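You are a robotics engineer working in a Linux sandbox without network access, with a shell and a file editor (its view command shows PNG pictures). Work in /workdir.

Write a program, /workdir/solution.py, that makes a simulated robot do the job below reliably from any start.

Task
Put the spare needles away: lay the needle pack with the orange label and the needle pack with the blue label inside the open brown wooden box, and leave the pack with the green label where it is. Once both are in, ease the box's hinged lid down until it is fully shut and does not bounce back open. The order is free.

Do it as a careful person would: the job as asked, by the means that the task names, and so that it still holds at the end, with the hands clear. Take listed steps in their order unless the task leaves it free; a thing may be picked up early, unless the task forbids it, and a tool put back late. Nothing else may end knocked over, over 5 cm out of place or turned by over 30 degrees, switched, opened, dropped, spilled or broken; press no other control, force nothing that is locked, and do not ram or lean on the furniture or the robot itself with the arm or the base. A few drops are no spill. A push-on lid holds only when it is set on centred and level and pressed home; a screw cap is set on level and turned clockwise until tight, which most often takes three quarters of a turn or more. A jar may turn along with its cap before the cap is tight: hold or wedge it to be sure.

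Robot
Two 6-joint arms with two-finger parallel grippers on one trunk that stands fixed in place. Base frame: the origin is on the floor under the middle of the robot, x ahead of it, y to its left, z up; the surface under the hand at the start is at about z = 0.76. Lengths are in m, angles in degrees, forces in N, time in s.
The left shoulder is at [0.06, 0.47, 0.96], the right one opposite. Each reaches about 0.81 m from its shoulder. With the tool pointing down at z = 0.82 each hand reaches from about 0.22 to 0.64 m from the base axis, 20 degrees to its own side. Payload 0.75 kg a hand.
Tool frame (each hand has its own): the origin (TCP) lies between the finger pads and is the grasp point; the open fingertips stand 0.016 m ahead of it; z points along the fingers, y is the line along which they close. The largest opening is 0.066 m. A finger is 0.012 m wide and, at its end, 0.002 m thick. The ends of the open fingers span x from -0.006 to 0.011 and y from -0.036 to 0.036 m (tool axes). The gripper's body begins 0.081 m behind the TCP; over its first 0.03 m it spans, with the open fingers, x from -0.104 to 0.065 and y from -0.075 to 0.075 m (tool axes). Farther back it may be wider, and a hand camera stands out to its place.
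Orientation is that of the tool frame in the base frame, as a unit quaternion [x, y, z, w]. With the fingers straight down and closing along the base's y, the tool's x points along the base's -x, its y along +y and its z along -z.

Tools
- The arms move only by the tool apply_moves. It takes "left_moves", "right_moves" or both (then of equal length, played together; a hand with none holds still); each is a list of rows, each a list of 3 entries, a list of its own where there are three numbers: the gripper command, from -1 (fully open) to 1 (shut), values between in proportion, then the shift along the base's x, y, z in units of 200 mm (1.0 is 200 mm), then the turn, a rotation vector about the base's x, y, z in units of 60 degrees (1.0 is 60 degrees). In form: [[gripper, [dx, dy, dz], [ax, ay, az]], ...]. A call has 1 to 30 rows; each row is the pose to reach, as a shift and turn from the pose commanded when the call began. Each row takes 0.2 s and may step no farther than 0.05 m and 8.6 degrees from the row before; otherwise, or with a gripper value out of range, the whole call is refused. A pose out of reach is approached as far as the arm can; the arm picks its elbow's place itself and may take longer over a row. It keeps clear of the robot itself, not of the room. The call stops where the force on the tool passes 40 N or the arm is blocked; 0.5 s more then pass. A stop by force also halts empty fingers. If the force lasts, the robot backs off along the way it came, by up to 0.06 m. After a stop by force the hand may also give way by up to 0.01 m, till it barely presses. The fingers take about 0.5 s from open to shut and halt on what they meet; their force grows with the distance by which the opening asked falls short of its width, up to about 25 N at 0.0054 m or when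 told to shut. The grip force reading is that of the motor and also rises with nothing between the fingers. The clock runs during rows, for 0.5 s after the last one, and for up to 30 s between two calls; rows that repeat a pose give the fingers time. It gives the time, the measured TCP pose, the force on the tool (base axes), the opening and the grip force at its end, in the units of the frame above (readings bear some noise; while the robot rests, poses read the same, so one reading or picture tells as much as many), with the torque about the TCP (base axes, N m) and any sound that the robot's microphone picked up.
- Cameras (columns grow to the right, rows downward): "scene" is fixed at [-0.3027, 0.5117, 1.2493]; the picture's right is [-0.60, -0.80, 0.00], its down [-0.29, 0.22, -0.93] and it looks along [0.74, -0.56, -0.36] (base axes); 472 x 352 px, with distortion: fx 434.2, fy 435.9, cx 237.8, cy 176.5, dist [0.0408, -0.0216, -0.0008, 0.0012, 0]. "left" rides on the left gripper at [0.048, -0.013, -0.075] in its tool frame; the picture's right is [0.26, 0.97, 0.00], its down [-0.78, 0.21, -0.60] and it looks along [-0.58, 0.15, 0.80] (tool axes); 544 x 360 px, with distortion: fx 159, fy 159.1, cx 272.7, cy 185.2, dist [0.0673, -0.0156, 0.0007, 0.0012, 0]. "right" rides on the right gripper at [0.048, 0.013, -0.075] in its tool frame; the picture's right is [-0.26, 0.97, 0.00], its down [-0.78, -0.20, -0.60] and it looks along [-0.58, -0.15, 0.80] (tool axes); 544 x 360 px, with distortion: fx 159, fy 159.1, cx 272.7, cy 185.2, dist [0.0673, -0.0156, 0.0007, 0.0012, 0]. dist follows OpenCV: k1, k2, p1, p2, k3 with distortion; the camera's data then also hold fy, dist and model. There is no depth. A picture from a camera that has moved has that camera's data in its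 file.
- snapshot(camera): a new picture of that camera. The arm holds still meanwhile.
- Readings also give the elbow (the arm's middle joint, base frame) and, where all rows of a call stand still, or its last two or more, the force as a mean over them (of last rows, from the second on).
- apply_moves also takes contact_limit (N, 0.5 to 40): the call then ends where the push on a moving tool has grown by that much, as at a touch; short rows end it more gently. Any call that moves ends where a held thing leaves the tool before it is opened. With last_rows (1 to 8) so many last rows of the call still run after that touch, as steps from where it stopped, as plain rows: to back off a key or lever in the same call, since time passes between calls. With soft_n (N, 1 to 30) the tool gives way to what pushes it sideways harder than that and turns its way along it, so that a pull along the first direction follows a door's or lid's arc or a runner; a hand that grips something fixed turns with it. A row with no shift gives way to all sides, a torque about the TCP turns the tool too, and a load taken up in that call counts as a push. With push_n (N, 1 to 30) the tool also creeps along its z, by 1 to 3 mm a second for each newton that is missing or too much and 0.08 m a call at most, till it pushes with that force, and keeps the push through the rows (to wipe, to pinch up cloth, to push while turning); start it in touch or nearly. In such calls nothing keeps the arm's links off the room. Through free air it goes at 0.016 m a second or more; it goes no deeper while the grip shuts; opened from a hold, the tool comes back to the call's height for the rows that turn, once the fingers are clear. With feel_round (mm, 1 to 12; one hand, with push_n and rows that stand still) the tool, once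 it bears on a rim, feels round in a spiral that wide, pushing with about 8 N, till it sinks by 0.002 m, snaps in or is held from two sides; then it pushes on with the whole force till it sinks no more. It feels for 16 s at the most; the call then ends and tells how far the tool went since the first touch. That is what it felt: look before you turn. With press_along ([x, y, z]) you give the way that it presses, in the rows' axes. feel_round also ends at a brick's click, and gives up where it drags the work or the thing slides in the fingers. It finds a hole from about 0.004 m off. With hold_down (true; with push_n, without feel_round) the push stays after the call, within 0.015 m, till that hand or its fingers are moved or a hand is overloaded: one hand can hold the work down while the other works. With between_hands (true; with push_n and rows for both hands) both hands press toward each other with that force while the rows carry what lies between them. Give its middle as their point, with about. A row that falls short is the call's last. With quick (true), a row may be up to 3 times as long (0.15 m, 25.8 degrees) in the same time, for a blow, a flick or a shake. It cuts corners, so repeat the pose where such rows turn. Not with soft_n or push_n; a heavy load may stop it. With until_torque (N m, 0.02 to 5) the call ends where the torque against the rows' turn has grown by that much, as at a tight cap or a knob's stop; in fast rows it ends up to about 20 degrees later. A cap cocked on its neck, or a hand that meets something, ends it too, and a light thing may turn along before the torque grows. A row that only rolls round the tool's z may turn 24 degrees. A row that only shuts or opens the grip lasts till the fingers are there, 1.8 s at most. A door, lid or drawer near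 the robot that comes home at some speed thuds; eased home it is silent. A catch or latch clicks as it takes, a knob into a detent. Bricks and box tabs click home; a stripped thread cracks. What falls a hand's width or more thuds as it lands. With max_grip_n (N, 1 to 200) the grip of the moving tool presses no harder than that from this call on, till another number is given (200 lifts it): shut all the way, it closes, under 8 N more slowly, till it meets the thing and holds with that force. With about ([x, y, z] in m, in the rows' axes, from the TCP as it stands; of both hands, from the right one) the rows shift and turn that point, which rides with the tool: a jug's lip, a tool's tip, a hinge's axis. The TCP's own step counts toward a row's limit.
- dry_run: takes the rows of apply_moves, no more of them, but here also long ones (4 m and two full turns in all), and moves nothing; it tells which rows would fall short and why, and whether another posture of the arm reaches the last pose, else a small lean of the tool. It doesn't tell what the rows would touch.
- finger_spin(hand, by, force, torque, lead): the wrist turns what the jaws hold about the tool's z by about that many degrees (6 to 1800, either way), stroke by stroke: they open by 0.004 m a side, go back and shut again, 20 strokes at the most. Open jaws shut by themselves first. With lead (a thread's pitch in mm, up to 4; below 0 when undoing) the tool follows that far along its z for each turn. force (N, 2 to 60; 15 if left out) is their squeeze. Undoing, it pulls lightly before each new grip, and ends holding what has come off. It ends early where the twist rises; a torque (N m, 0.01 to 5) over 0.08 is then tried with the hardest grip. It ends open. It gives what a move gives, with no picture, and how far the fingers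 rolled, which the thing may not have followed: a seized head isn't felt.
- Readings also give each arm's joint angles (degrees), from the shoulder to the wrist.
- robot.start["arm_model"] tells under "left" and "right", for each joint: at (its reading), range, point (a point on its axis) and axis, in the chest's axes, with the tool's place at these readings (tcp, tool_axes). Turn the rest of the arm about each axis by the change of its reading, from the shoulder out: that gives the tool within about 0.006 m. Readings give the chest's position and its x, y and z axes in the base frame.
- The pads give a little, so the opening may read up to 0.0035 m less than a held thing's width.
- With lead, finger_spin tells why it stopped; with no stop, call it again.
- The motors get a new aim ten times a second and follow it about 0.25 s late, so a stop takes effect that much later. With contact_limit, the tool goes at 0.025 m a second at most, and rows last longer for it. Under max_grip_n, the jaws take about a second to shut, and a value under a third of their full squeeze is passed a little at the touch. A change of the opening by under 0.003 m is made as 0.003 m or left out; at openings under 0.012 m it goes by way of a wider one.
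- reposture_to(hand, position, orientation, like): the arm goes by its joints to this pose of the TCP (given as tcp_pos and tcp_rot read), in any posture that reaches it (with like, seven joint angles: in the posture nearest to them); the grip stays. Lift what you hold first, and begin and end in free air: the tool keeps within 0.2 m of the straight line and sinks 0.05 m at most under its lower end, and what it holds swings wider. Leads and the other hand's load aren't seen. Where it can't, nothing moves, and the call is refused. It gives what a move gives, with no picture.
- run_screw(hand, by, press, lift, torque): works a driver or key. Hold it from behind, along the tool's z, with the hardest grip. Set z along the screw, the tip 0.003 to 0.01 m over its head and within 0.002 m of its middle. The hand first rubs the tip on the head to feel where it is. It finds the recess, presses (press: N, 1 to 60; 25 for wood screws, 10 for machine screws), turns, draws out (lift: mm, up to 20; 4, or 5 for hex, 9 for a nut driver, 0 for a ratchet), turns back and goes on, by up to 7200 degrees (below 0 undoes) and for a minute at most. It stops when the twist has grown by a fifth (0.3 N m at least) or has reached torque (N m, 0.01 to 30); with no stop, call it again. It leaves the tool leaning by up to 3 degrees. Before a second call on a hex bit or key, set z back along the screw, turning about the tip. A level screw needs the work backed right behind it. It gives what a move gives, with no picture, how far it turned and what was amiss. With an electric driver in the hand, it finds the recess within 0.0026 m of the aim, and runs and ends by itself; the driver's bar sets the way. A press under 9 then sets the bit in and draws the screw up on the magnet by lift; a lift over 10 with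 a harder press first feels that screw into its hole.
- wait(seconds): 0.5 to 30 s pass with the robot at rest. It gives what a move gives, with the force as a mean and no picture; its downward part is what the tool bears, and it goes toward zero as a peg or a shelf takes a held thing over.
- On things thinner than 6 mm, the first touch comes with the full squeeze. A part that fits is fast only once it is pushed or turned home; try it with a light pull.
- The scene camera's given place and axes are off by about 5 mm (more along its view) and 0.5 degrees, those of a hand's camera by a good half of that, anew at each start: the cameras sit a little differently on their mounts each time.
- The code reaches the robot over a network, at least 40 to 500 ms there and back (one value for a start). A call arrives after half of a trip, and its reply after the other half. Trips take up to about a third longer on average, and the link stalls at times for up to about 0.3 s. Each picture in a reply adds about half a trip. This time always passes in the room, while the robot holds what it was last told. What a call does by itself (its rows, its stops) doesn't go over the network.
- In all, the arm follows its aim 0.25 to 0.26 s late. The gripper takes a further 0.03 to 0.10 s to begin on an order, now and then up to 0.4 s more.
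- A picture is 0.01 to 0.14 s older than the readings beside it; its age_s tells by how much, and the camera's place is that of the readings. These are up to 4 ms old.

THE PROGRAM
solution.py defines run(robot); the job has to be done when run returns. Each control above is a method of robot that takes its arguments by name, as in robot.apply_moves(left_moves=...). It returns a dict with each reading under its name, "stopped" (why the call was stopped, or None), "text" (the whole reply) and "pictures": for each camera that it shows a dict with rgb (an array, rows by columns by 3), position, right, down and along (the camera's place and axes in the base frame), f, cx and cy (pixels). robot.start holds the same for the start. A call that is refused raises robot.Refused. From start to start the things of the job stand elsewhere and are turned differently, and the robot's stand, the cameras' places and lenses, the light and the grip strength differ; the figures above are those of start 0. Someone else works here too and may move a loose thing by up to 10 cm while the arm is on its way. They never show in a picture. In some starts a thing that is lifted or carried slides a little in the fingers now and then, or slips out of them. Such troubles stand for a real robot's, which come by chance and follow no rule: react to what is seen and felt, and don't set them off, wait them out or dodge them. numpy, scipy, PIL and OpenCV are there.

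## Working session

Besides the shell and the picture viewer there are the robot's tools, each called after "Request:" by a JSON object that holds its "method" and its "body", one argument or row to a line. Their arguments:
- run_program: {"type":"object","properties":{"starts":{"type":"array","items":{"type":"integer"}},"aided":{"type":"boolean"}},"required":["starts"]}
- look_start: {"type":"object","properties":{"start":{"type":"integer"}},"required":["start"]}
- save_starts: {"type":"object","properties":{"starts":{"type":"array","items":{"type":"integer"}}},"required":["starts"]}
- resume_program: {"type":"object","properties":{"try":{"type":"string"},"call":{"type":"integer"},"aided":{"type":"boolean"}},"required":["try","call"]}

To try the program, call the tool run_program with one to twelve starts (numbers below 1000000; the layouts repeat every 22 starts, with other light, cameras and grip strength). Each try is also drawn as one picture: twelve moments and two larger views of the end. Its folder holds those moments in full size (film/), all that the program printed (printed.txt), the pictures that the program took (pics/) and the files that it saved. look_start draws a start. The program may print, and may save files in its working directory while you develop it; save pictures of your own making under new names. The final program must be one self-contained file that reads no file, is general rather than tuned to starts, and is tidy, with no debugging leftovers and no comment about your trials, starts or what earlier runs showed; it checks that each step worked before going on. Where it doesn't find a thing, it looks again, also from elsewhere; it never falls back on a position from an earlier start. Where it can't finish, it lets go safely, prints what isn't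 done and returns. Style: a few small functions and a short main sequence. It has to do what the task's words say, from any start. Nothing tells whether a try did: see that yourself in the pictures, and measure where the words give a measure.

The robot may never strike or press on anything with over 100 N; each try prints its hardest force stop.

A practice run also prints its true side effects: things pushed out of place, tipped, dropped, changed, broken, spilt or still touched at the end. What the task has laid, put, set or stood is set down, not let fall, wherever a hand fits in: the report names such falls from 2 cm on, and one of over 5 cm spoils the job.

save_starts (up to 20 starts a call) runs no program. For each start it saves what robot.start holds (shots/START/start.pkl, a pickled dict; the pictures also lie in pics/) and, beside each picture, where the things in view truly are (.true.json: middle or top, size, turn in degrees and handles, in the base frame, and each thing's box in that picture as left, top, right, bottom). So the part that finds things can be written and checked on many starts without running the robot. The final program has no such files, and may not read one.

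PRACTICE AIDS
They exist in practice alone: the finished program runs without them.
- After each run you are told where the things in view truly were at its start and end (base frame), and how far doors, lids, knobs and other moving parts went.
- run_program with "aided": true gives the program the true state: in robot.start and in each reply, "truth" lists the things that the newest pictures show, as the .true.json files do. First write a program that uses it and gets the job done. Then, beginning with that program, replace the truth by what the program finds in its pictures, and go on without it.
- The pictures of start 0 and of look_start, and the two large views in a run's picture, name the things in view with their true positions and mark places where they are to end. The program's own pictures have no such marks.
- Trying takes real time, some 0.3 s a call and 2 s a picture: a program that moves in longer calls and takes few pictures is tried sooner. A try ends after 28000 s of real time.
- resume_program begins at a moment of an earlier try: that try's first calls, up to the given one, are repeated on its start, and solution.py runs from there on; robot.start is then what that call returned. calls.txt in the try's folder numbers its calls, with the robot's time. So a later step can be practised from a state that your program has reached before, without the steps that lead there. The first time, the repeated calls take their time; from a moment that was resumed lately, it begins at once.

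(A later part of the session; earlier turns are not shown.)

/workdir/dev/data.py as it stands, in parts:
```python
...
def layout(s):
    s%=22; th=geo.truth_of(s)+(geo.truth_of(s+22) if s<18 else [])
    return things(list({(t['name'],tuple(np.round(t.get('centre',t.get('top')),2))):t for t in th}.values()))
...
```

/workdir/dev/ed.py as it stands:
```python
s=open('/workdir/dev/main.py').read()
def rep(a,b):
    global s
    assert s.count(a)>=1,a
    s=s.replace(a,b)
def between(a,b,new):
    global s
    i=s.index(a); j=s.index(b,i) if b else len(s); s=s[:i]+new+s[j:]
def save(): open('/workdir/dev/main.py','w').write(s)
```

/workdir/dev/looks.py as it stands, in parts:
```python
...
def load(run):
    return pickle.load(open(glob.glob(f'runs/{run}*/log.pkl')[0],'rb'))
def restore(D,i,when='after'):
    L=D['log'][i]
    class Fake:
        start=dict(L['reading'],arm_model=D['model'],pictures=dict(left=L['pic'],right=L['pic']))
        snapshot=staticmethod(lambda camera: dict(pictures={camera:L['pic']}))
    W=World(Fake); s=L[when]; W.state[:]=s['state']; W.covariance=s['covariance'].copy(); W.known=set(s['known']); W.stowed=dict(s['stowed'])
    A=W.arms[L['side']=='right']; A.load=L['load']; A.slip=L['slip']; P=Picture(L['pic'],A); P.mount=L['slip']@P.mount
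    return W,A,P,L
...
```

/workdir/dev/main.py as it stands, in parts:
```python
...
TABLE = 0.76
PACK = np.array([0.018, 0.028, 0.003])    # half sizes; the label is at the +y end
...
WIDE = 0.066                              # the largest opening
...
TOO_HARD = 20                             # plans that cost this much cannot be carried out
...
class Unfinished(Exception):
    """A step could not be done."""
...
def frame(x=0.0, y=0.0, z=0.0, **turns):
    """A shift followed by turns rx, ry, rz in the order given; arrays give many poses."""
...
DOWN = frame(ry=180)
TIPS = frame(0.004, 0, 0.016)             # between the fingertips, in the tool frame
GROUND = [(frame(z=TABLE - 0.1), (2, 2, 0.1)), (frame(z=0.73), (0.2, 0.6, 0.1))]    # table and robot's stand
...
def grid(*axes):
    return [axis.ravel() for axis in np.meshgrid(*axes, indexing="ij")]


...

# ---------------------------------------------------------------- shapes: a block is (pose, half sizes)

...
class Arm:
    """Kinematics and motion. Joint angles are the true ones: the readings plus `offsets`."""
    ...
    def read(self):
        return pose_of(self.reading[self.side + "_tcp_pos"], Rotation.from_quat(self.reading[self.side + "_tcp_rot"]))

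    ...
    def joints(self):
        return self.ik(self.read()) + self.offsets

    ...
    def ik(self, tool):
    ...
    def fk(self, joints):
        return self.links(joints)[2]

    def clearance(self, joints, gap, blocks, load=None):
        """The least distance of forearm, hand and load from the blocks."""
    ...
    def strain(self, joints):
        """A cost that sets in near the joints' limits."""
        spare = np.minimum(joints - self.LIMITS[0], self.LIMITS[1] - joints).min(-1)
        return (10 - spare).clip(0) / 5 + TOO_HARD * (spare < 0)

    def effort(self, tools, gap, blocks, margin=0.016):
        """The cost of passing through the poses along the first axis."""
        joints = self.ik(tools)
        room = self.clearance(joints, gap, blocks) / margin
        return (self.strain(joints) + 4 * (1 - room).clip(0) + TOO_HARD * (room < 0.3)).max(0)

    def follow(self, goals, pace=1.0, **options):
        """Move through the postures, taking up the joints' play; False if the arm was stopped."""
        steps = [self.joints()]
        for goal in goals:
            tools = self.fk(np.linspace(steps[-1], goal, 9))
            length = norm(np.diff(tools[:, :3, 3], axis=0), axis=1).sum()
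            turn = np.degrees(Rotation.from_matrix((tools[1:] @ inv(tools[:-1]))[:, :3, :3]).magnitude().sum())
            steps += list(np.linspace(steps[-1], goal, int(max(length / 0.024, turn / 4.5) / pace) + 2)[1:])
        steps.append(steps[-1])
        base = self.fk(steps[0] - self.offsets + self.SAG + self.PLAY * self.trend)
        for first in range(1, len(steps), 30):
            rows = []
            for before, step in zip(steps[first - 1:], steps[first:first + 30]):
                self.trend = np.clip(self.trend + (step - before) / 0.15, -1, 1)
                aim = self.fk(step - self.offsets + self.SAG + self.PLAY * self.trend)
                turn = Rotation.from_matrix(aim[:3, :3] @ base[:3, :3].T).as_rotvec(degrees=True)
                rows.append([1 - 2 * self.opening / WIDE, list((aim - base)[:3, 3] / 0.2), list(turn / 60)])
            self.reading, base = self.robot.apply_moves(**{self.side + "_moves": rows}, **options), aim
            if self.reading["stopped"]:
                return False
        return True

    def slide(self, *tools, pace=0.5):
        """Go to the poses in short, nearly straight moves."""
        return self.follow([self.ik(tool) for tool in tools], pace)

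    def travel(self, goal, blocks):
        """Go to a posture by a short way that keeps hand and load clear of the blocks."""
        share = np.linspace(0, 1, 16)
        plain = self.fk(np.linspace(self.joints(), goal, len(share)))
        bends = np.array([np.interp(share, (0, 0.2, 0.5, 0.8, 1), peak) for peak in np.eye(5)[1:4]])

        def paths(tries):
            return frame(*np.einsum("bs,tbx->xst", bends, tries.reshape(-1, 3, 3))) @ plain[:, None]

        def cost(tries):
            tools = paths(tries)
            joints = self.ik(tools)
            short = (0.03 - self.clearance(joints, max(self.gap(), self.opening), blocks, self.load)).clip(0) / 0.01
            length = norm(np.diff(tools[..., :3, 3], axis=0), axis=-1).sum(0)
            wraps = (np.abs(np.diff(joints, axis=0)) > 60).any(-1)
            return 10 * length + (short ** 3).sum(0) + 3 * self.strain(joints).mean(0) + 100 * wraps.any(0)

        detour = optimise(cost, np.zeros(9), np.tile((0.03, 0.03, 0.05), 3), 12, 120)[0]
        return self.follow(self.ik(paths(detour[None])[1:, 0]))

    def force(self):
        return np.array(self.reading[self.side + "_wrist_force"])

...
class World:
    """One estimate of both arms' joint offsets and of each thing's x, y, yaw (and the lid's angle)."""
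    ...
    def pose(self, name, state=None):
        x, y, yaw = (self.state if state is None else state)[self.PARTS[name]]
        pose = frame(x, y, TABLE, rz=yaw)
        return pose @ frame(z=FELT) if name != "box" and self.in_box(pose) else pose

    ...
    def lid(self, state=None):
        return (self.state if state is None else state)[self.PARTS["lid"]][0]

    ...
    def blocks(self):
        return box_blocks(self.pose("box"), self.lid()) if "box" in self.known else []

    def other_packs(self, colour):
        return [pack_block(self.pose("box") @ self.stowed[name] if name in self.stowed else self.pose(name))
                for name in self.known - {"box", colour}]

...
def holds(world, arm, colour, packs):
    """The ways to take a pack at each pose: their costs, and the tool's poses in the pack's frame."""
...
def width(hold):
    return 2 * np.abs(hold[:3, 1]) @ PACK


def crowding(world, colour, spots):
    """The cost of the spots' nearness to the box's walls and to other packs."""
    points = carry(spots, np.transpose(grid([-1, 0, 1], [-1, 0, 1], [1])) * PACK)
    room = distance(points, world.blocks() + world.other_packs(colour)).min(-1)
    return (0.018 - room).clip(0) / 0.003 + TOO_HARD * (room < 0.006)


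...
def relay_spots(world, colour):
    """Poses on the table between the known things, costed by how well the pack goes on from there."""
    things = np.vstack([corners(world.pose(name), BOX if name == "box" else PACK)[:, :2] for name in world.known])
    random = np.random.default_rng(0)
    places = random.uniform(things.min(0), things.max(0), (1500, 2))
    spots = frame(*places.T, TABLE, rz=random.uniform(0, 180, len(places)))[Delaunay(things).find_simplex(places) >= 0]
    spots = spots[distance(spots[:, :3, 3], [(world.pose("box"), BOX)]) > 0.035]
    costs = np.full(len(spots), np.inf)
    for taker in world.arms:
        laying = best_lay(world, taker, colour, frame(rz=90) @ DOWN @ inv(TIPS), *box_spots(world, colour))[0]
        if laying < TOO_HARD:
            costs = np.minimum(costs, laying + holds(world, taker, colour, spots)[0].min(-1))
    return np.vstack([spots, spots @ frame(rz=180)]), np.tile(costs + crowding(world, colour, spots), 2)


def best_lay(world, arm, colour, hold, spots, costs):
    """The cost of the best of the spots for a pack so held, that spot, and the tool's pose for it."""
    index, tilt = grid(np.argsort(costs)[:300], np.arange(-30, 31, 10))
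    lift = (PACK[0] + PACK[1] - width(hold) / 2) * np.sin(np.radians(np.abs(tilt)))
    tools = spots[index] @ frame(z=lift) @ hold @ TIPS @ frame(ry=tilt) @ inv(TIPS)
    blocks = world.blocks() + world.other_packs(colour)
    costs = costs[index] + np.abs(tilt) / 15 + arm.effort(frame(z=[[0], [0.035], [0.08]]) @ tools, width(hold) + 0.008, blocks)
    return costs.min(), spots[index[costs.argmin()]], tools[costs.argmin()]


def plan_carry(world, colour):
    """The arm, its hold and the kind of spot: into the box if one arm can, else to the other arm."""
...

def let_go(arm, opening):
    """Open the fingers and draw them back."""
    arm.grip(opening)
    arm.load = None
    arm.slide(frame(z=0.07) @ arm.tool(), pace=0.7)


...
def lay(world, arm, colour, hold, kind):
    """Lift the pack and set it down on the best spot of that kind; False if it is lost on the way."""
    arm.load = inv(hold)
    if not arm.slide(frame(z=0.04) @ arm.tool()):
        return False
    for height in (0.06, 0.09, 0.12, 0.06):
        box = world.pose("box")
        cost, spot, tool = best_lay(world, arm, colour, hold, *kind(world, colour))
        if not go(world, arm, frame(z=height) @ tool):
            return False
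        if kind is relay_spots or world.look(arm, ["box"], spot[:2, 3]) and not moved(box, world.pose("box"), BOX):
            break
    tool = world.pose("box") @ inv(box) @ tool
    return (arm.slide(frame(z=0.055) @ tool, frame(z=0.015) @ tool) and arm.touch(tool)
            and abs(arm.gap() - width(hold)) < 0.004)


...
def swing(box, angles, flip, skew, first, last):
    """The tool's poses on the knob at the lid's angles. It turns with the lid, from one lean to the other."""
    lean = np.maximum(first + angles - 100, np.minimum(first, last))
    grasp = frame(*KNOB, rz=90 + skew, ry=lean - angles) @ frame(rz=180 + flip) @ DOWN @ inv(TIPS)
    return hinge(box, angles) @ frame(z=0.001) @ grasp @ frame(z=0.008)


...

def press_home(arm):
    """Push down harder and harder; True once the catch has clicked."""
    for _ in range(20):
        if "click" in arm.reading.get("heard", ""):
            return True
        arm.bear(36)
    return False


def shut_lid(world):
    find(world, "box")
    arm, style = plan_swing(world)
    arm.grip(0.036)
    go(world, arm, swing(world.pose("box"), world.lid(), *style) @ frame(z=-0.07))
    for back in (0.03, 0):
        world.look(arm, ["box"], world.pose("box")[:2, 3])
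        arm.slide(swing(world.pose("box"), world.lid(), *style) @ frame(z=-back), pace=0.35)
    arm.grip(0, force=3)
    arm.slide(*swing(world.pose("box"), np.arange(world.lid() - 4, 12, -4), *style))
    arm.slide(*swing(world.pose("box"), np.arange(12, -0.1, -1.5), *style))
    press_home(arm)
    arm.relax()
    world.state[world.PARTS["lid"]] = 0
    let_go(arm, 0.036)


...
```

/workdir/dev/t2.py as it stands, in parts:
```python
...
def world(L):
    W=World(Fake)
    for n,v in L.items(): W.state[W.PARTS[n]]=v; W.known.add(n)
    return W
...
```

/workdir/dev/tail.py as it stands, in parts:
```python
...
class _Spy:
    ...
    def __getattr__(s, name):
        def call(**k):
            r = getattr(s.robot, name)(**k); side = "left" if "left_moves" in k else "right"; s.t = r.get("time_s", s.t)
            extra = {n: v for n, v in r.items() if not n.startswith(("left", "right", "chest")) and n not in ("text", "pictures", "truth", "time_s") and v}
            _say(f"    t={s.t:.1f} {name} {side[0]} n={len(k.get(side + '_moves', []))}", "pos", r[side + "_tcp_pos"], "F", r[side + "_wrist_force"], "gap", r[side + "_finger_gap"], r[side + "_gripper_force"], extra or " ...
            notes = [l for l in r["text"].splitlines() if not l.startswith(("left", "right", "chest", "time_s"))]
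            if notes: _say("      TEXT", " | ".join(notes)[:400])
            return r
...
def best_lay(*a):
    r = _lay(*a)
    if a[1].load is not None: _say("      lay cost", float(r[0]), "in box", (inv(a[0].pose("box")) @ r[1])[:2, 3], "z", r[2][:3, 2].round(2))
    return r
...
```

```bash
cd /workdir; sed -i 's/notes = \[l for l in r\["text"\].splitlines() if not l.startswith(("left", "right", "chest", "time_s"))\]/notes = [l for l in r["text"].splitlines() if not l.startswith(("left", "right", "chest", "time_s", "stops so far"))]/; s/if not n.startswith(("left", "right", "chest"))/if not n.startswith(("left", "right", "chest", "stop"))/' dev/tail.py
sed -n '/LOOK#7 /,/LOOK#9 /p' runs/011_start0/log.txt | grep -v TEXT| cut -c1-170; echo;  sed -n '/LOOK#14 /,/LOOK#16 /p' runs/011_start5/log.txt | grep -v TEXT | cut -c1-170; echo; sed -n '/plan_swing left/,$p' runs/011_start3/log.txt | grep -v TEXT | cut -c1-130 | head -24; echo; sed -n '/plan_swing left/,$p' runs/011_start2/log.txt | grep -v TEXT | cut -c1-130; OMP_NUM_THREADS=1 python3 dev/looks.py 011_start0 7 8 9 @011_start5 15 16 @011_start3 14
```

```text
  LOOK#7 left box:0.47 orange:1.09 seen=['box', 'orange'] box=[0.379, 0.079, 166.666] orange=[0.286, -0.091, 64.09] lid=100.1 off=[0.2, 0.3, -0.6, -0.7, 2.0, 0.2] cpu=0.4
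    t=115.0 apply_moves l n=3 pos [0.2735, -0.0906, 0.787] F [-7.1, 23.4, 4.8] gap 0.054 0.1 
    t=116.2 apply_moves l n=4 pos [0.2763, -0.0925, 0.781] F [-8.1, 24.2, 3.9] gap 0.054 0.0 
    t=118.9 apply_moves l n=3 pos [0.2773, -0.0933, 0.7812] F [-2.8, 8.3, 5.6] gap 0.0351 12.1 
< pick True
> lay left orange
    t=120.5 apply_moves l n=5 pos [0.276, -0.0889, 0.8111] F [0.4, -2.3, -8.3] gap 0.0351 12.5 
      lay cost 1.6667 in box [0.03, 0.0] z [-0.04, -0.17, -0.98]
    t=124.6 apply_moves l n=30 pos [0.346, -0.1142, 0.8489] F [2.5, -8.6, 0.5] gap 0.0351 11.8 
    t=131.2 apply_moves l n=30 pos [0.3382, 0.0497, 0.8581] F [9.4, -15.7, -4.5] gap 0.0351 11.5 
    t=134.1 apply_moves l n=16 pos [0.4239, -0.012, 0.8367] F [-12.0, 13.0, 1.5] gap 0.0353 12.0 
  LOOK#8 left box:0.00 seen=[] lid=100.1 off=[0.2, 0.3, -0.6, -0.7, 2.0, 0.2] cpu=0.0
      lay cost 1.6667 in box [0.03, 0.0] z [-0.04, -0.17, -0.98]
    t=136.8 apply_moves l n=30 pos [0.4486, 0.0164, 0.8696] F [-1.4, 1.6, 3.4] gap 0.0144 0.1 {'stopped': 'stopped in row 4 (left hand): the held thing left the tool; the
< lay False
> let_go left
    t=138.3 apply_moves l n=3 pos [0.4478, 0.0155, 0.8651] F [-13.8, 13.0, 0.5] gap 0.0463 0.1 
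    t=140.1 apply_moves l n=6 pos [0.4375, 0.0254, 0.9249] F [3.2, -2.9, -8.2] gap 0.0463 0.2 
> find orange
    t=141.6 apply_moves l n=3 pos [0.4367, 0.0264, 0.9251] F [2.5, -2.5, -6.8] gap 0.0659 0.2 
    t=146.8 apply_moves l n=19 pos [0.3611, 0.0148, 1.0115] F [-14.1, 26.4, -9.9] gap 0.0659 0.0 
  LOOK#9 left box:0.32 orange:1.03 blue:0.74 green:0.82 seen=['blue', 'green', 'orange'] blue=[0.346, 0.203, 129.153] green=[0.391, -0.254, 271.633] orange=[0.422, -0.041

  LOOK#14 right box:0.00 blue:1.00 seen=['blue'] blue=[0.547, -0.602, 304.137] lid=99.9 off=[0.2, 0.5, -1.2, -4.7, 1.6, -3.4] cpu=0.3
    t=165.4 apply_moves r n=3 pos [0.5467, -0.5935, 0.7872] F [5.6, -2.0, 5.5] gap 0.053 0.1 
    t=166.7 apply_moves r n=4 pos [0.5465, -0.5937, 0.7751] F [10.2, -4.2, 13.3] gap 0.0523 0.0 
    t=167.9 apply_moves r n=3 pos [0.5465, -0.5936, 0.7752] F [2.7, -2.4, 9.6] gap 0.0523 0.1 
    t=169.1 apply_moves r n=3 pos [0.5463, -0.5934, 0.7754] F [-0.9, -0.1, 6.9] gap 0.0526 0.1 
    t=171.1 apply_moves r n=3 pos [0.546, -0.5937, 0.7756] F [3.2, -2.4, 5.9] gap 0.0353 10.2 
< pick True
> lay right blue
    t=172.6 apply_moves r n=5 pos [0.5456, -0.5911, 0.8107] F [-2.3, 0.7, -9.0] gap 0.0353 10.6 
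      lay cost 6.7248 in box [-0.03, 0.0] z [0.19, -0.46, -0.87]
    t=179.6 apply_moves r n=30 pos [0.6422, -0.5238, 0.9398] F [-18.8, 0.1, -2.0] gap 0.0353 10.0 
    t=181.0 apply_moves r n=30 pos [0.6403, -0.5266, 0.9399] F [-0.9, -0.3, 0.1] gap 0.0353 10.4 
    t=181.8 apply_moves r n=1 pos [0.6423, -0.5268, 0.9401] F [5.7, 0.7, -0.4] gap 0.0353 10.9 
  LOOK#15 right box:0.47 seen=['box'] box=[0.656, -0.431, -233.019] lid=99.8 off=[0.2, 1.0, -1.5, -4.9, 1.7, -3.9] cpu=0.2
    t=188.9 apply_moves r n=30 pos [0.6602, -0.481, 0.8918] F [11.9, 0.8, -3.4] gap 0.0353 10.4 
    t=191.6 apply_moves r n=30 pos [0.6628, -0.4646, 0.8793] F [-35.3, -3.9, -2.6] gap 0.0353 10.8 {'stopped': 'stopped in row 11 (right hand): the force on the tool pass
< lay False
> let_go right
    t=192.9 apply_moves r n=3 pos [0.6633, -0.4647, 0.8767] F [-18.6, -2.0, -0.8] gap 0.0463 0.1 {'stops so far': '1, the hardest at 40 N'}
    t=194.7 apply_moves r n=6 pos [0.6556, -0.4666, 0.9304] F [5.5, 1.9, -4.7] gap 0.0463 0.1 {'stops so far': '1, the hardest at 40 N'}
> find blue
    t=196.1 apply_moves r n=3 pos [0.6557, -0.4671, 0.9439] F [-15.1, -0.2, -4.7] gap 0.066 0.1 {'stops so far': '1, the hardest at 40 N'}
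    t=203.4 apply_moves r n=30 pos [0.5864, -0.4759, 1.0094] F [28.6, -0.5, 6.4] gap 0.066 0.1 {'stops so far': '1, the hardest at 40 N'}
    t=204.2 apply_moves r n=1 pos [0.5861, -0.4759, 1.0094] F [27.4, 0.2, 6.1] gap 0.066 0.1 {'stops so far': '1, the hardest at 40 N'}
  LOOK#16 right box:0.33 blue:0.68 seen=['blue'] blue=[0.684, -0.489, 151.078] lid=99.8 off=[0.2, 1.0, -1.5, -4.9, 1.7, -3.9] cpu=1.6

< plan_swing left [0, 0, 50, 10]
    t=180.1 apply_moves l n=3 pos [0.3557, 0.0563, 0.9947] F [6.4, -9.2, -1.1] gap 0.035 0.1 
    t=187.4 apply_moves l n=30 pos [0.431, 0.2047, 0.9559] F [15.4, -3.7, -2.6] gap 0.035 0.1 
    t=188.4 apply_moves l n=2 pos [0.4347, 0.2109, 0.9538] F [14.9, -3.3, -2.6] gap 0.035 0.0 
  LOOK#13 left box:0.56 seen=['box'] box=[0.431, 0.05, -0.832] lid=100.1 off=[-0.3, -0.9, 0.6, -0.1, -1.6, -1.7] cpu=0.2
    t=190.8 apply_moves l n=7 pos [0.4299, 0.1732, 0.9275] F [0.2, 2.1, 6.2] gap 0.035 0.1 
  LOOK#14 left box:0.60 seen=['box'] box=[0.432, 0.05, -0.858] lid=100.0 off=[-0.3, -0.4, 0.2, -0.4, -1.2, -1.5] cpu=0.1
    t=192.7 apply_moves l n=5 pos [0.4344, 0.1475, 0.9099] F [-11.7, 6.1, 1.0] gap 0.035 0.0 
    t=195.3 apply_moves l n=3 pos [0.4358, 0.1464, 0.9093] F [-9.0, 3.1, 0.4] gap 0.0156 3.3 
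    t=196.6 apply_moves l n=30 pos [0.4306, 0.1417, 0.9061] F [1.9, 1.0, 0.1] gap 0.0132 5.2 {'stopped': 'stopped in row 4 (left h
    t=199.2 apply_moves l n=26 pos [0.4289, 0.0831, 0.888] F [4.7, -4.3, 1.1] gap 0.0 22.4 {'stopped': 'stopped in row 8 (left han
    t=200.4 apply_moves l n=3 pos [0.4296, 0.0829, 0.8882] F [1.6, -1.8, 2.7] gap 0.0 23.4 
    t=201.7 apply_moves l n=3 pos [0.4302, 0.0822, 0.8881] F [-0.2, 1.4, 3.6] gap 0.0 22.8 
    t=202.9 apply_moves l n=3 pos [0.4307, 0.082, 0.8873] F [1.9, 0.1, 4.6] gap 0.0 22.8 
    t=204.1 apply_moves l n=3 pos [0.4311, 0.0817, 0.8848] F [1.9, -0.9, 5.3] gap 0.0 22.1 
    t=205.3 apply_moves l n=3 pos [0.4311, 0.0817, 0.8828] F [1.5, -1.3, 5.6] gap 0.0 22.2 
    t=206.5 apply_moves l n=3 pos [0.4312, 0.0819, 0.8794] F [-1.2, 1.1, 4.0] gap 0.0 22.6 
    t=207.7 apply_moves l n=3 pos [0.4307, 0.0822, 0.8769] F [1.9, -0.6, 5.0] gap 0.0 22.4 
    t=208.9 apply_moves l n=3 pos [0.4311, 0.0819, 0.874] F [1.6, -0.5, 4.6] gap 0.0 22.9 
    t=210.2 apply_moves l n=3 pos [0.4315, 0.0818, 0.8708] F [-0.9, 0.3, 5.7] gap 0.0 22.5 
    t=211.4 apply_moves l n=3 pos [0.4318, 0.0815, 0.8685] F [2.4, -1.5, 5.3] gap 0.0 22.7 
    t=212.6 apply_moves l n=3 pos [0.4319, 0.0816, 0.8654] F [-0.9, 1.6, 4.8] gap 0.0 23.1 
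    t=213.8 apply_moves l n=3 pos [0.432, 0.0816, 0.8623] F [2.7, -0.1, 4.8] gap 0.0 22.8 
    t=215.0 apply_moves l n=3 pos [0.432, 0.0814, 0.859] F [3.3, -1.2, 5.2] gap 0.0 22.1 

< plan_swing left [0, 0, 35, -10]
    t=138.0 apply_moves l n=3 pos [0.2719, 0.1338, 1.0064] F [3.4, -6.3, -1.5] gap 0.0365 0.1 
    t=142.6 apply_moves l n=16 pos [0.1683, 0.1463, 0.9647] F [-0.5, -14.9, 0.4] gap 0.0365 0.0 
  LOOK#13 left box:0.65 seen=['box'] box=[0.309, 0.13, -276.341] lid=100.1 off=[-0.3, 0.6, -1.2, -0.2, 1.4, -1.2] cpu=0.2
    t=145.1 apply_moves l n=7 pos [0.1953, 0.1451, 0.9321] F [-1.8, -1.9, 7.0] gap 0.0365 0.0 
  LOOK#14 left box:0.65 seen=['box'] box=[0.309, 0.13, -276.193] lid=100.2 off=[-0.4, 0.5, -1.0, -0.0, 1.3, -1.6] cpu=0.2
    t=147.1 apply_moves l n=5 pos [0.2119, 0.1439, 0.9073] F [-1.7, -0.6, 6.4] gap 0.0365 0.1 
    t=150.4 apply_moves l n=3 pos [0.2124, 0.1444, 0.9061] F [-1.2, 5.0, 3.1] gap 0.0156 2.9 
    t=157.1 apply_moves l n=30 pos [0.3442, 0.1273, 0.876] F [-10.4, 11.3, 0.2] gap 0.0137 1.3 
    t=158.5 apply_moves l n=4 pos [0.3563, 0.1262, 0.8568] F [-12.3, 11.2, 1.1] gap 0.0137 1.2 
    t=161.2 apply_moves l n=10 pos [0.3622, 0.1273, 0.8345] F [-9.2, 8.4, 3.2] gap 0.0137 1.3 
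    t=162.4 apply_moves l n=3 pos [0.3632, 0.1268, 0.8339] F [-5.5, 5.6, 6.8] gap 0.0137 2.1 
    t=163.7 apply_moves l n=3 pos [0.3642, 0.1257, 0.8336] F [1.6, -2.6, 9.4] gap 0.0137 1.8 
    t=165.0 apply_moves l n=3 pos [0.3647, 0.1253, 0.8328] F [1.6, 0.0, 12.2] gap 0.0137 2.1 
    t=166.2 apply_moves l n=3 pos [0.365, 0.1251, 0.8323] F [-0.1, -1.2, 15.5] gap 0.0137 1.6 
    t=167.5 apply_moves l n=3 pos [0.3655, 0.1249, 0.8295] F [-1.0, 0.5, 15.6] gap 0.0137 1.6 {'heard': 'click'}
    t=168.8 apply_moves l n=3 pos [0.3656, 0.1249, 0.8295] F [-2.7, 2.1, 11.7] gap 0.0137 1.5 
    t=170.0 apply_moves l n=3 pos [0.3655, 0.1249, 0.8296] F [2.7, -2.4, 10.1] gap 0.0137 1.9 
    t=171.3 apply_moves l n=3 pos [0.3654, 0.125, 0.8297] F [-2.9, 3.9, 4.1] gap 0.0137 1.4 
> let_go left
    t=173.2 apply_moves l n=3 pos [0.3647, 0.124, 0.8303] F [5.8, -5.4, 2.1] gap 0.0353 0.0 
    t=175.0 apply_moves l n=6 pos [0.3597, 0.1304, 0.8921] F [-1.6, 1.7, -9.4] gap 0.0357 0.0 
    t=180.9 apply_moves l n=22 pos [0.3283, 0.4242, 1.0535] F [10.3, -2.8, 2.2] gap 0.0357 0.0 
```

View /workdir/dev/a.png

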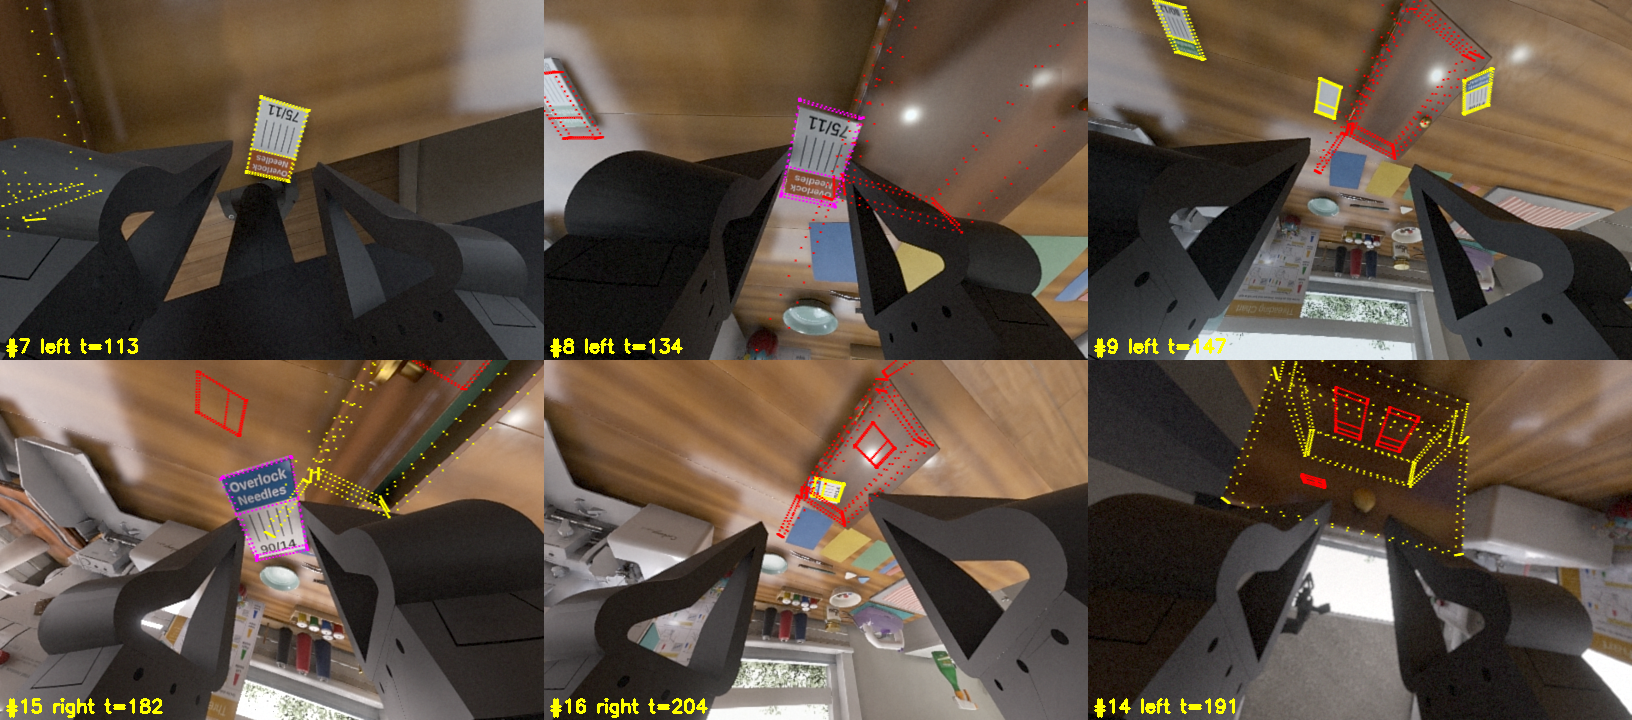

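```bash
cd /workdir; cat > dev/t4.py <<'EOF'
from looks import *
np.set_printoptions(precision=0,suppress=True,linewidth=200)
for run,i,c in (('011_start0',7,'orange'),('011_start5',14,'blue')):
    W,A,P,L=restore(load(run),i); _,hold,kind=plan_carry(W,c)
    T=frame(z=.04)@W.pose(c)@hold; R=A.fk(A.ik(T)-A.offsets); A.reading=dict(A.reading,**{A.side+'_tcp_pos':R[:3,3],A.side+'_tcp_rot':Rotation.from_matrix(R[:3,:3]).as_quat(),A.side+'_finger_gap':.035}); A.opening=0; A.load=inv(hold)
    cost,spot,tool=best_lay(W,A,c,hold,*kind(W,c))
    def follow(goals,*a):
        for g in goals: print(g,A.fk(g)[:3,3]*1000,'clear %.0f'%(1000*A.clearance(g,.035,W.blocks(),A.load)),'strain %.1f'%A.strain(g))
    A.follow=follow; print(run,A.joints()); A.travel(A.ik(frame(z=.06)@tool),W.blocks()+GROUND)
EOF
OMP_NUM_THREADS=1 python3 dev/t4.py; sed -n '62,70p' runs/011_start5/calls.txt
```

```text
011_start0 [-73.  61.  49.  17.  57. 125.]
[-76.  49.  67.  18.  53. 102.] [240. -44. 838.] clear 15 strain 0.0
[-79.  39.  80.  17.  52.  80.] [201.  -0. 863.] clear 40 strain 0.0
[-82.  28.  91.  16.  52.  59.] [161.  43. 887.] clear 73 strain 0.0
[-77.  26.  92.  13.  53.  47.] [189.  56. 900.] clear 58 strain 0.0
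[-73.  24.  92.  10.  55.  35.] [216.  70. 913.] clear 48 strain 0.0
[-68.  23.  91.   7.  57.  22.] [242.  84. 926.] clear 38 strain 0.0
[-63.  22.  89.   5.  60.  10.] [268.  97. 939.] clear 50 strain 0.0
[-57.  26.  84.   2.  61.  -2.] [306. 100. 935.] clear 53 strain 0.0
[-52.  34.  76.  -0.  62. -15.] [358.  91. 914.] clear 55 strain 0.0
[-47.  43.  64.  -2.  65. -28.] [409.  82. 893.] clear 55 strain 0.0
[-44.  54.  49.  -4.  70. -43.] [459.  73. 871.] clear 40 strain 0.0
[-40.  69.  25.  -5.  80. -60.] [509.  63. 850.] clear 19 strain 1.9
[-43.  56.  50.  -7.  68. -79.] [457.  73. 849.] clear 26 strain 0.0
[-46.  47.  67.  -8.  61. -99.] [405.  83. 848.] clear 30 strain 0.0
[ -49.   40.   80.  -10.   54. -120.] [352.  93. 846.] clear 30 strain 0.0
011_start5 [-16.  51.  67.  -0.  62. 130.]
[-14.  50.  69.  -2.  61. 115.] [ 539. -598.  813.] clear 45 strain 0.0
[-13.  49.  72.  -4.  59. 100.] [ 535. -592.  810.] clear 37 strain 0.0
[-11.  48.  75.  -7.  57.  85.] [ 530. -584.  807.] clear 33 strain 0.0
[-9. 47. 69. -8. 64. 70.] [ 548. -572.  844.] clear 1 strain 0.0
[ -6.  47.  61. -10.  71.  55.] [ 566. -559.  881.] clear 18 strain 0.0
[ -4.  48.  52. -12.  78.  39.] [ 584. -546.  919.] clear 13 strain 0.0
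[ -2.  50.  40. -13.  87.  22.] [ 602. -532.  956.] clear 16 strain 0.0
[ -0.  55.  30. -15.  93.   5.] [ 617. -525.  972.] clear 28 strain 0.8
[  0.  59.  24. -17.  93. -12.] [ 631. -525.  965.] clear 21 strain 2.0
[  1.  63.  17. -19.  95. -29.] [ 645. -525.  958.] clear 16 strain 23.4
[  2.  70.   5. -21.  98. -48.] [ 657. -524.  952.] clear 14 strain 25.7
[  2.  74.   0. -23.  99. -65.] [ 665. -523.  945.] clear 12 strain 26.8
[  5.  69.  16. -25.  89. -74.] [ 670. -497.  915.] clear 9 strain 23.7
[  8.  68.  24. -28.  82. -84.] [ 670. -471.  883.] clear 24 strain 2.0
[ 12.  70.  28. -30.  78. -95.] [ 669. -445.  852.] clear 17 strain 1.1
62 165.4 s apply_moves
63 166.7 s apply_moves
64 167.9 s apply_moves
65 169.1 s apply_moves
66 171.1 s apply_moves
67 172.6 s apply_moves
68 179.6 s apply_moves
69 181.0 s apply_moves
70 181.8 s apply_moves
```

```bash
cd /workdir; python3 - <<'EOF'
import sys; sys.path.insert(0,'dev')
from ed import *
between("    def travel(self, goal, blocks):","    def force(self):",'''    def travel(self, goal, blocks):
        """Go to a posture by a short way that keeps hand and load clear of the blocks."""
        share, gap = np.linspace(0, 1, 21), max(self.gap(), self.opening)
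        plain = np.linspace(self.joints(), goal, len(share))
        bends = np.array([np.interp(share, (0, 0.2, 0.5, 0.8, 1), peak) for peak in np.eye(5)[1:4]])
        # Ways to bend the path: sideways, upwards, outwards, and two leans of the hand.
        modes = np.array([(6, 0, 0, 0, 0, 0), (0, -7, -3, 0, 8, 0), (0, 8, -14, 0, 6, 0), (0, 0, 0, 10, 0, 0), (0, -4, 12, 0, -22, 0)])

        def paths(tries):
            return plain[:, None] + np.einsum("bs,tbm->stm", bends, tries.reshape(-1, 3, 5)) @ modes

        def cost(tries):
            joints = paths(tries)
            short = (0.03 - self.clearance(joints[1:-1], gap, blocks, self.load)).clip(0) / 0.01
            length = norm(np.diff(self.fk(joints)[..., :3, 3], axis=0), axis=-1).sum(0)
            beyond = np.maximum(self.LIMITS[0] - joints, joints - self.LIMITS[1]).clip(0).sum((0, 2))
            return 10 * length + (short ** 3).sum(0) + 10 * beyond + (tries ** 2).sum(1) / 10

        return self.follow(paths(refine(cost, 15)[None])[1:, 0])

''')
rep('''# ---------------------------------------------------------------- shapes''','''def refine(cost, size, rounds=16, count=80):
    """Parameters of low cost near zero, by a search that narrows round by round."""
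    random, mean, best = np.random.default_rng(0), np.zeros(size), np.zeros(size)
    for spread in np.geomspace(1, 0.1, rounds):
        tries = np.vstack([best, mean, mean + random.normal(size=(count, size)) * spread])
        ranked = tries[np.argsort(cost(tries))]
        best, mean = ranked[0], ranked[:count // 10].mean(0)
    return best


# ---------------------------------------------------------------- shapes''')
rep("\n\n\ndef refine","\n\n\ndef refine")
between("        for first in range(1, len(steps), 30):","    def slide(",'''        for first in range(1, len(steps), 30):
            rows = []
            for before, step in zip(steps[first - 1:], steps[first:first + 30]):
                self.trend = np.clip(self.trend + (step - before) / 0.15, -1, 1)
                aim = self.fk(step - self.offsets + self.SAG + self.PLAY * self.trend)
                turn = Rotation.from_matrix(aim[:3, :3] @ base[:3, :3].T).as_rotvec(degrees=True)
                rows.append([1 - 2 * self.opening / WIDE, list((aim - base)[:3, 3] / 0.2), list(turn / 60)])
            self.reading, base = self.robot.apply_moves(**{self.side + "_moves": rows}), aim
            if self.reading["stopped"] or norm((self.tool() - self.fk(step))[:3, 3]) > 0.03:
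                return False
        return True

''')
rep("def follow(self, goals, pace=1.0, **options):","def follow(self, goals, pace=1.0):")
rep("False if the arm was stopped.\"\"\"\n        steps","False if the arm was stopped or fell short.\"\"\"\n        steps")
between("def best_lay(","def let_go(",'''def best_lay(world, arm, colour, hold, start, spots, costs):
    """For a pack so held at the start posture: the cost of the best spot, and the tool's pose for it."""
    index, tilt = grid(np.argsort(costs)[:300], np.arange(-30, 31, 10))
    lift = (PACK[0] + PACK[1] - width(hold) / 2) * np.sin(np.radians(np.abs(tilt)))
    tools = spots[index] @ frame(z=lift) @ hold @ TIPS @ frame(ry=tilt) @ inv(TIPS)
    blocks = world.blocks() + world.other_packs(colour)
    costs = (costs[index] + np.abs(tilt) / 15 + norm(arm.ik(tools) - start, axis=1) / 100
             + arm.effort(frame(z=[[0], [0.035], [0.07]]) @ tools, width(hold) + 0.01, blocks))
    return costs.min(), tools[costs.argmin()]


def plan_carry(world, colour):
    """The arm, its hold and the kind of spot: into the box if one arm can, else to the other arm."""
    pack = world.pose(colour)
    options = [(cost, arm, hold) for arm in world.arms for cost, hold in zip(*holds(world, arm, colour, pack))]
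    for kind in (box_spots, relay_spots):
        least, plan, spots = TOO_HARD, None, kind(world, colour)
        for cost, arm, hold in sorted(options, key=lambda option: option[0])[:12]:
            if cost < least - 1:
                cost += best_lay(world, arm, colour, hold, arm.ik(pack @ hold), *spots)[0]
                if cost < least:
                    least, plan = cost, (arm, hold, kind)
        if plan:
            return plan
    raise Unfinished(f"{colour} cannot be brought to the box from where it lies")


''')
rep("frame(rz=90) @ DOWN @ inv(TIPS), *box_spots","frame(rz=90) @ DOWN @ inv(TIPS), taker.rest, *box_spots")
rep('''    return np.vstack([spots, spots @ frame(rz=180)]), np.tile(costs + crowding(world, colour, spots), 2)''','''    costs += crowding(world, colour, spots) + norm((spots - world.pose(colour))[:, :2, 3], axis=1) / 0.1
    return np.vstack([spots, spots @ frame(rz=180)]), np.tile(costs, 2)''')
rep("cost, spot, tool = best_lay(world, arm, colour, hold, *kind(world, colour))","cost, tool = best_lay(world, arm, colour, hold, arm.joints(), *kind(world, colour))")
rep('world.look(arm, ["box"], spot[:2, 3])','world.look(arm, ["box"], tool[:2, 3])')
between("    arm.slide(*swing(world.pose(\"box\"), np.arange(world.lid() - 4","    press_home(arm)",'''    tools = swing(world.pose("box"), np.r_[np.arange(world.lid(), 14, -4), np.arange(12, -0.1, -1.5)], *style)
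    for _ in range(5):
        reached = norm((tools - arm.tool())[:, :3, 3], axis=1).argmin()
        if arm.gap() < 0.008 or arm.slide(*tools[reached:]):
            break
''')
save()
t=open('dev/tail.py').read().replace('''(inv(a[0].pose("box")) @ r[1])[:2, 3], "z", r[2][:3, 2].round(2))''','''(inv(a[0].pose("box")) @ r[1] @ TIPS)[:2, 3], "z", r[1][:3, 2].round(2))''')
open('dev/tail.py','w').write(t)
EOF
cat > dev/sim.py <<'EOF'
# kinematic dry simulation of the whole program with perfect sight
import sys, time, pickle
import main as S, numpy as np, data
from main import *
from multiprocessing import Pool
ST=pickle.load(open('shots/0/start.pkl','rb'))
Arm.calibrate=lambda s,p: None
def play(L,verbose=False):
    class Fake: start=dict(ST)
    out=[]; worst=[]; ctx={}
    def setq(A,q):
        R=A.fk(q); A.reading=dict(A.reading,**{A.side+'_tcp_pos':R[:3,3],A.side+'_tcp_rot':Rotation.from_matrix(R[:3,:3]).as_quat(),A.side+'_wrist_force':[0,0,0],'heard':'click'})
    def follow(A,goals,pace=1):
        W=ctx['W']; qs=np.vstack([np.linspace(a,b,4)[1:] for a,b in zip([A.joints(),*goals],goals)])
        lim=np.maximum(A.LIMITS[0]-qs,qs-A.LIMITS[1]).max(); P=A.fk(qs)[:,:3,3]
        if pace==1:
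            c=A.clearance(qs,max(A.gap(),A.opening),W.blocks()+GROUND,A.load).min(); ln=norm(np.diff(P,axis=0),axis=1).sum()
            worst.append((c,lim))
            if A.load is not None: out.append(f"(c{c*1000:.0f} L{ln*100:.0f} z{(P[:,2].max()-TABLE)*100:.0f} x{P[:,0].min()*100:.0f} t{abs(qs[-1]-qs[0])[5]:.0f})")
            elif c<.015: out.append(f"(free c{c*1000:.0f})")
        if lim>1: out.append(f"LIM{lim:.0f}")
        setq(A,goals[-1]); return True
    def grip(A,opening,force=0):
        A.opening=opening; g=opening
        if opening==0: g=ctx.get('w',.014); ctx['w']=.014
        A.reading=dict(A.reading,**{A.side+'_finger_gap':g})
    def look(W,arm,names,centre,reach=0):
        ctx['W']=W
        for n,v in L.items():
            if n not in W.known: W.state[W.PARTS[n]]=v; W.known.add(n)
        return set(names)
    pc,ps,wi=ORIG
    def plan_carry(W,c):
        r=pc(W,c); ctx['w']=width(r[1]); out.append(f"{c[0]}:{r[0].side[0]}{'X' if ctx['w']>.05 else ''}{np.degrees(np.arccos(-r[1][2,2])):.0f}"+(' RELAY' if r[2] is S.relay_spots else '')); return r
    def plan_swing(W):
        r=ps(W); out.append(f"lid {r[0].side[0]} {r[1]}"); return r
    def init(W,robot): wi(W,robot); ctx['W']=W
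    S.plan_carry,S.plan_swing,World.__init__=plan_carry,plan_swing,init
    Arm.follow,Arm.grip,World.look,Arm.nudge=follow,grip,look,lambda *a,**k:None
    S.print=lambda *a: out.append('FAIL '+' '.join(map(str,a)))
    S.run(Fake); return out
ORIG=S.plan_carry,S.plan_swing,World.__init__
def one(s):
    t0=time.process_time(); out=play(data.layout(s)); return f"{s} {time.process_time()-t0:.0f}s "+' '.join(out)
if __name__=='__main__':
    for r in Pool(2).map(one,[int(a) for a in sys.argv[1:]] or range(22),1): print(r)
EOF
OMP_NUM_THREADS=1 OPENBLAS_NUM_THREADS=1 python3 dev/sim.py
```

```text
0 29s o:r10 RELAY (c28 L2 z8 x31 t45) o:l20 (free c11) (c18 L44 z22 x30 t68) b:l0 (c27 L15 z10 x35 t39) lid r [  0 -15  55  30]
1 16s o:r10 (c29 L15 z10 x30 t31) b:l10 (c27 L44 z21 x38 t30) lid l [ 0  0 40  0]
2 15s o:l10 (c29 L16 z10 x31 t54) b:l0 (c28 L18 z10 x32 t24) lid l [  0   0  35 -10]
3 16s o:r0 (c28 L20 z10 x37 t64) b:l0 (c17 L50 z21 x31 t12) lid l [ 0  0 50 10]
4 40s o:r10 (c28 L18 z10 x40 t65) b:l0 RELAY (c37 L4 z8 x33 t15) b:l0 RELAY (c25 L5 z8 x30 t9) b:r20 (c12 L43 z22 x26 t80) lid r [  0 -30  30 -10]
5 83s o:r0 (c17 L44 z21 x45 t27) b:rX40 RELAY (c27 L5 z7 x64 t18) b:r20 RELAY (c23 L6 z8 x63 t35) b:r10 RELAY (c32 L2 z8 x62 t1) b:r10 RELAY (c35 L2 z8 x61 t8) b:r10 RELAY (c37 L2 z8 x61 t1) b:r10 RELAY (c37 L2 z8 x61 t0) b:r10 RELAY (c37 L2 z8 x61 t0) b:r10 RELAY (c37 L2 z8 x61 t0) FAIL Not done: blue did not stay in the fingers
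6 16s o:r0 (c16 L43 z21 x31 t35) b:l0 (c28 L26 z11 x36 t25) lid r [ 0  0 40  0]
7 16s o:r10 (c26 L42 z22 x30 t148) b:l0 (c28 L25 z11 x32 t104) lid r [  0  15  35 -10]
8 17s o:r10 (c29 L17 z10 x41 t93) b:l0 (c27 L45 z21 x32 t82) lid l [ 0  0 50 10] LIM2
9 17s o:r10 (c18 L21 z10 x30 t101) b:l0 (c27 L25 z10 x28 t19) lid l [  0 -15  40   0]
10 16s o:r10 (c27 L28 z10 x31 t6) b:l0 (c28 L29 z10 x35 t69) lid l [ 0  0 40  0] LIM2
11 15s o:r10 (c28 L25 z10 x30 t71) b:l10 (c13 L49 z24 x32 t155) lid l [ 0  0 40  0]
12 28s o:r10 (c28 L21 z10 x39 t21) b:l10 RELAY (c23 L51 z19 x32 t139) b:r0 (c29 L21 z10 x33 t8) lid l [ 0  0 50 20] LIM7 LIM5
13 15s o:r10 (c28 L23 z10 x34 t116) b:l0 (c25 L22 z10 x29 t22) lid l [  0 -15  40   0]
14 35s o:r10 (c25 L26 z11 x26 t90) b:l0 RELAY (c37 L11 z8 x43 t23) b:l0 RELAY (c37 L4 z8 x43 t3) b:r20 (free c13) (c22 L18 z11 x42 t59) lid r [ 0  0 40  0]
15 16s o:r10 (c12 L49 z23 x32 t168) b:l0 (c27 L16 z10 x36 t28) lid r [ 0  0 60 20]
16 28s o:r0 RELAY (c32 L17 z8 x32 t1) o:l0 (c22 L41 z21 x30 t36) b:l0 (c20 L18 z10 x25 t64) lid l [180   0  15 -20]
17 17s o:r0 (c17 L22 z12 x33 t56) b:l0 (c17 L21 z10 x37 t40) lid l [ 0  0 40  0]
18 17s o:r10 (c29 L24 z10 x37 t1) b:l0 (c20 L21 z10 x37 t82) lid l [180 -45  30 -10] LIM2
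19 16s o:r0 (c17 L44 z21 x29 t66) b:l10 (c28 L16 z10 x31 t7) lid r [ 0  0 60 20]
20 16s o:r0 (c17 L17 z12 x38 t60) b:l0 (c17 L26 z10 x34 t72) lid l [ 0  0 40  0]
21 17s o:r10 (c16 L20 z9 x24 t12) b:l0 (c29 L16 z11 x37 t28) lid r [ 0 15 40  0]
```

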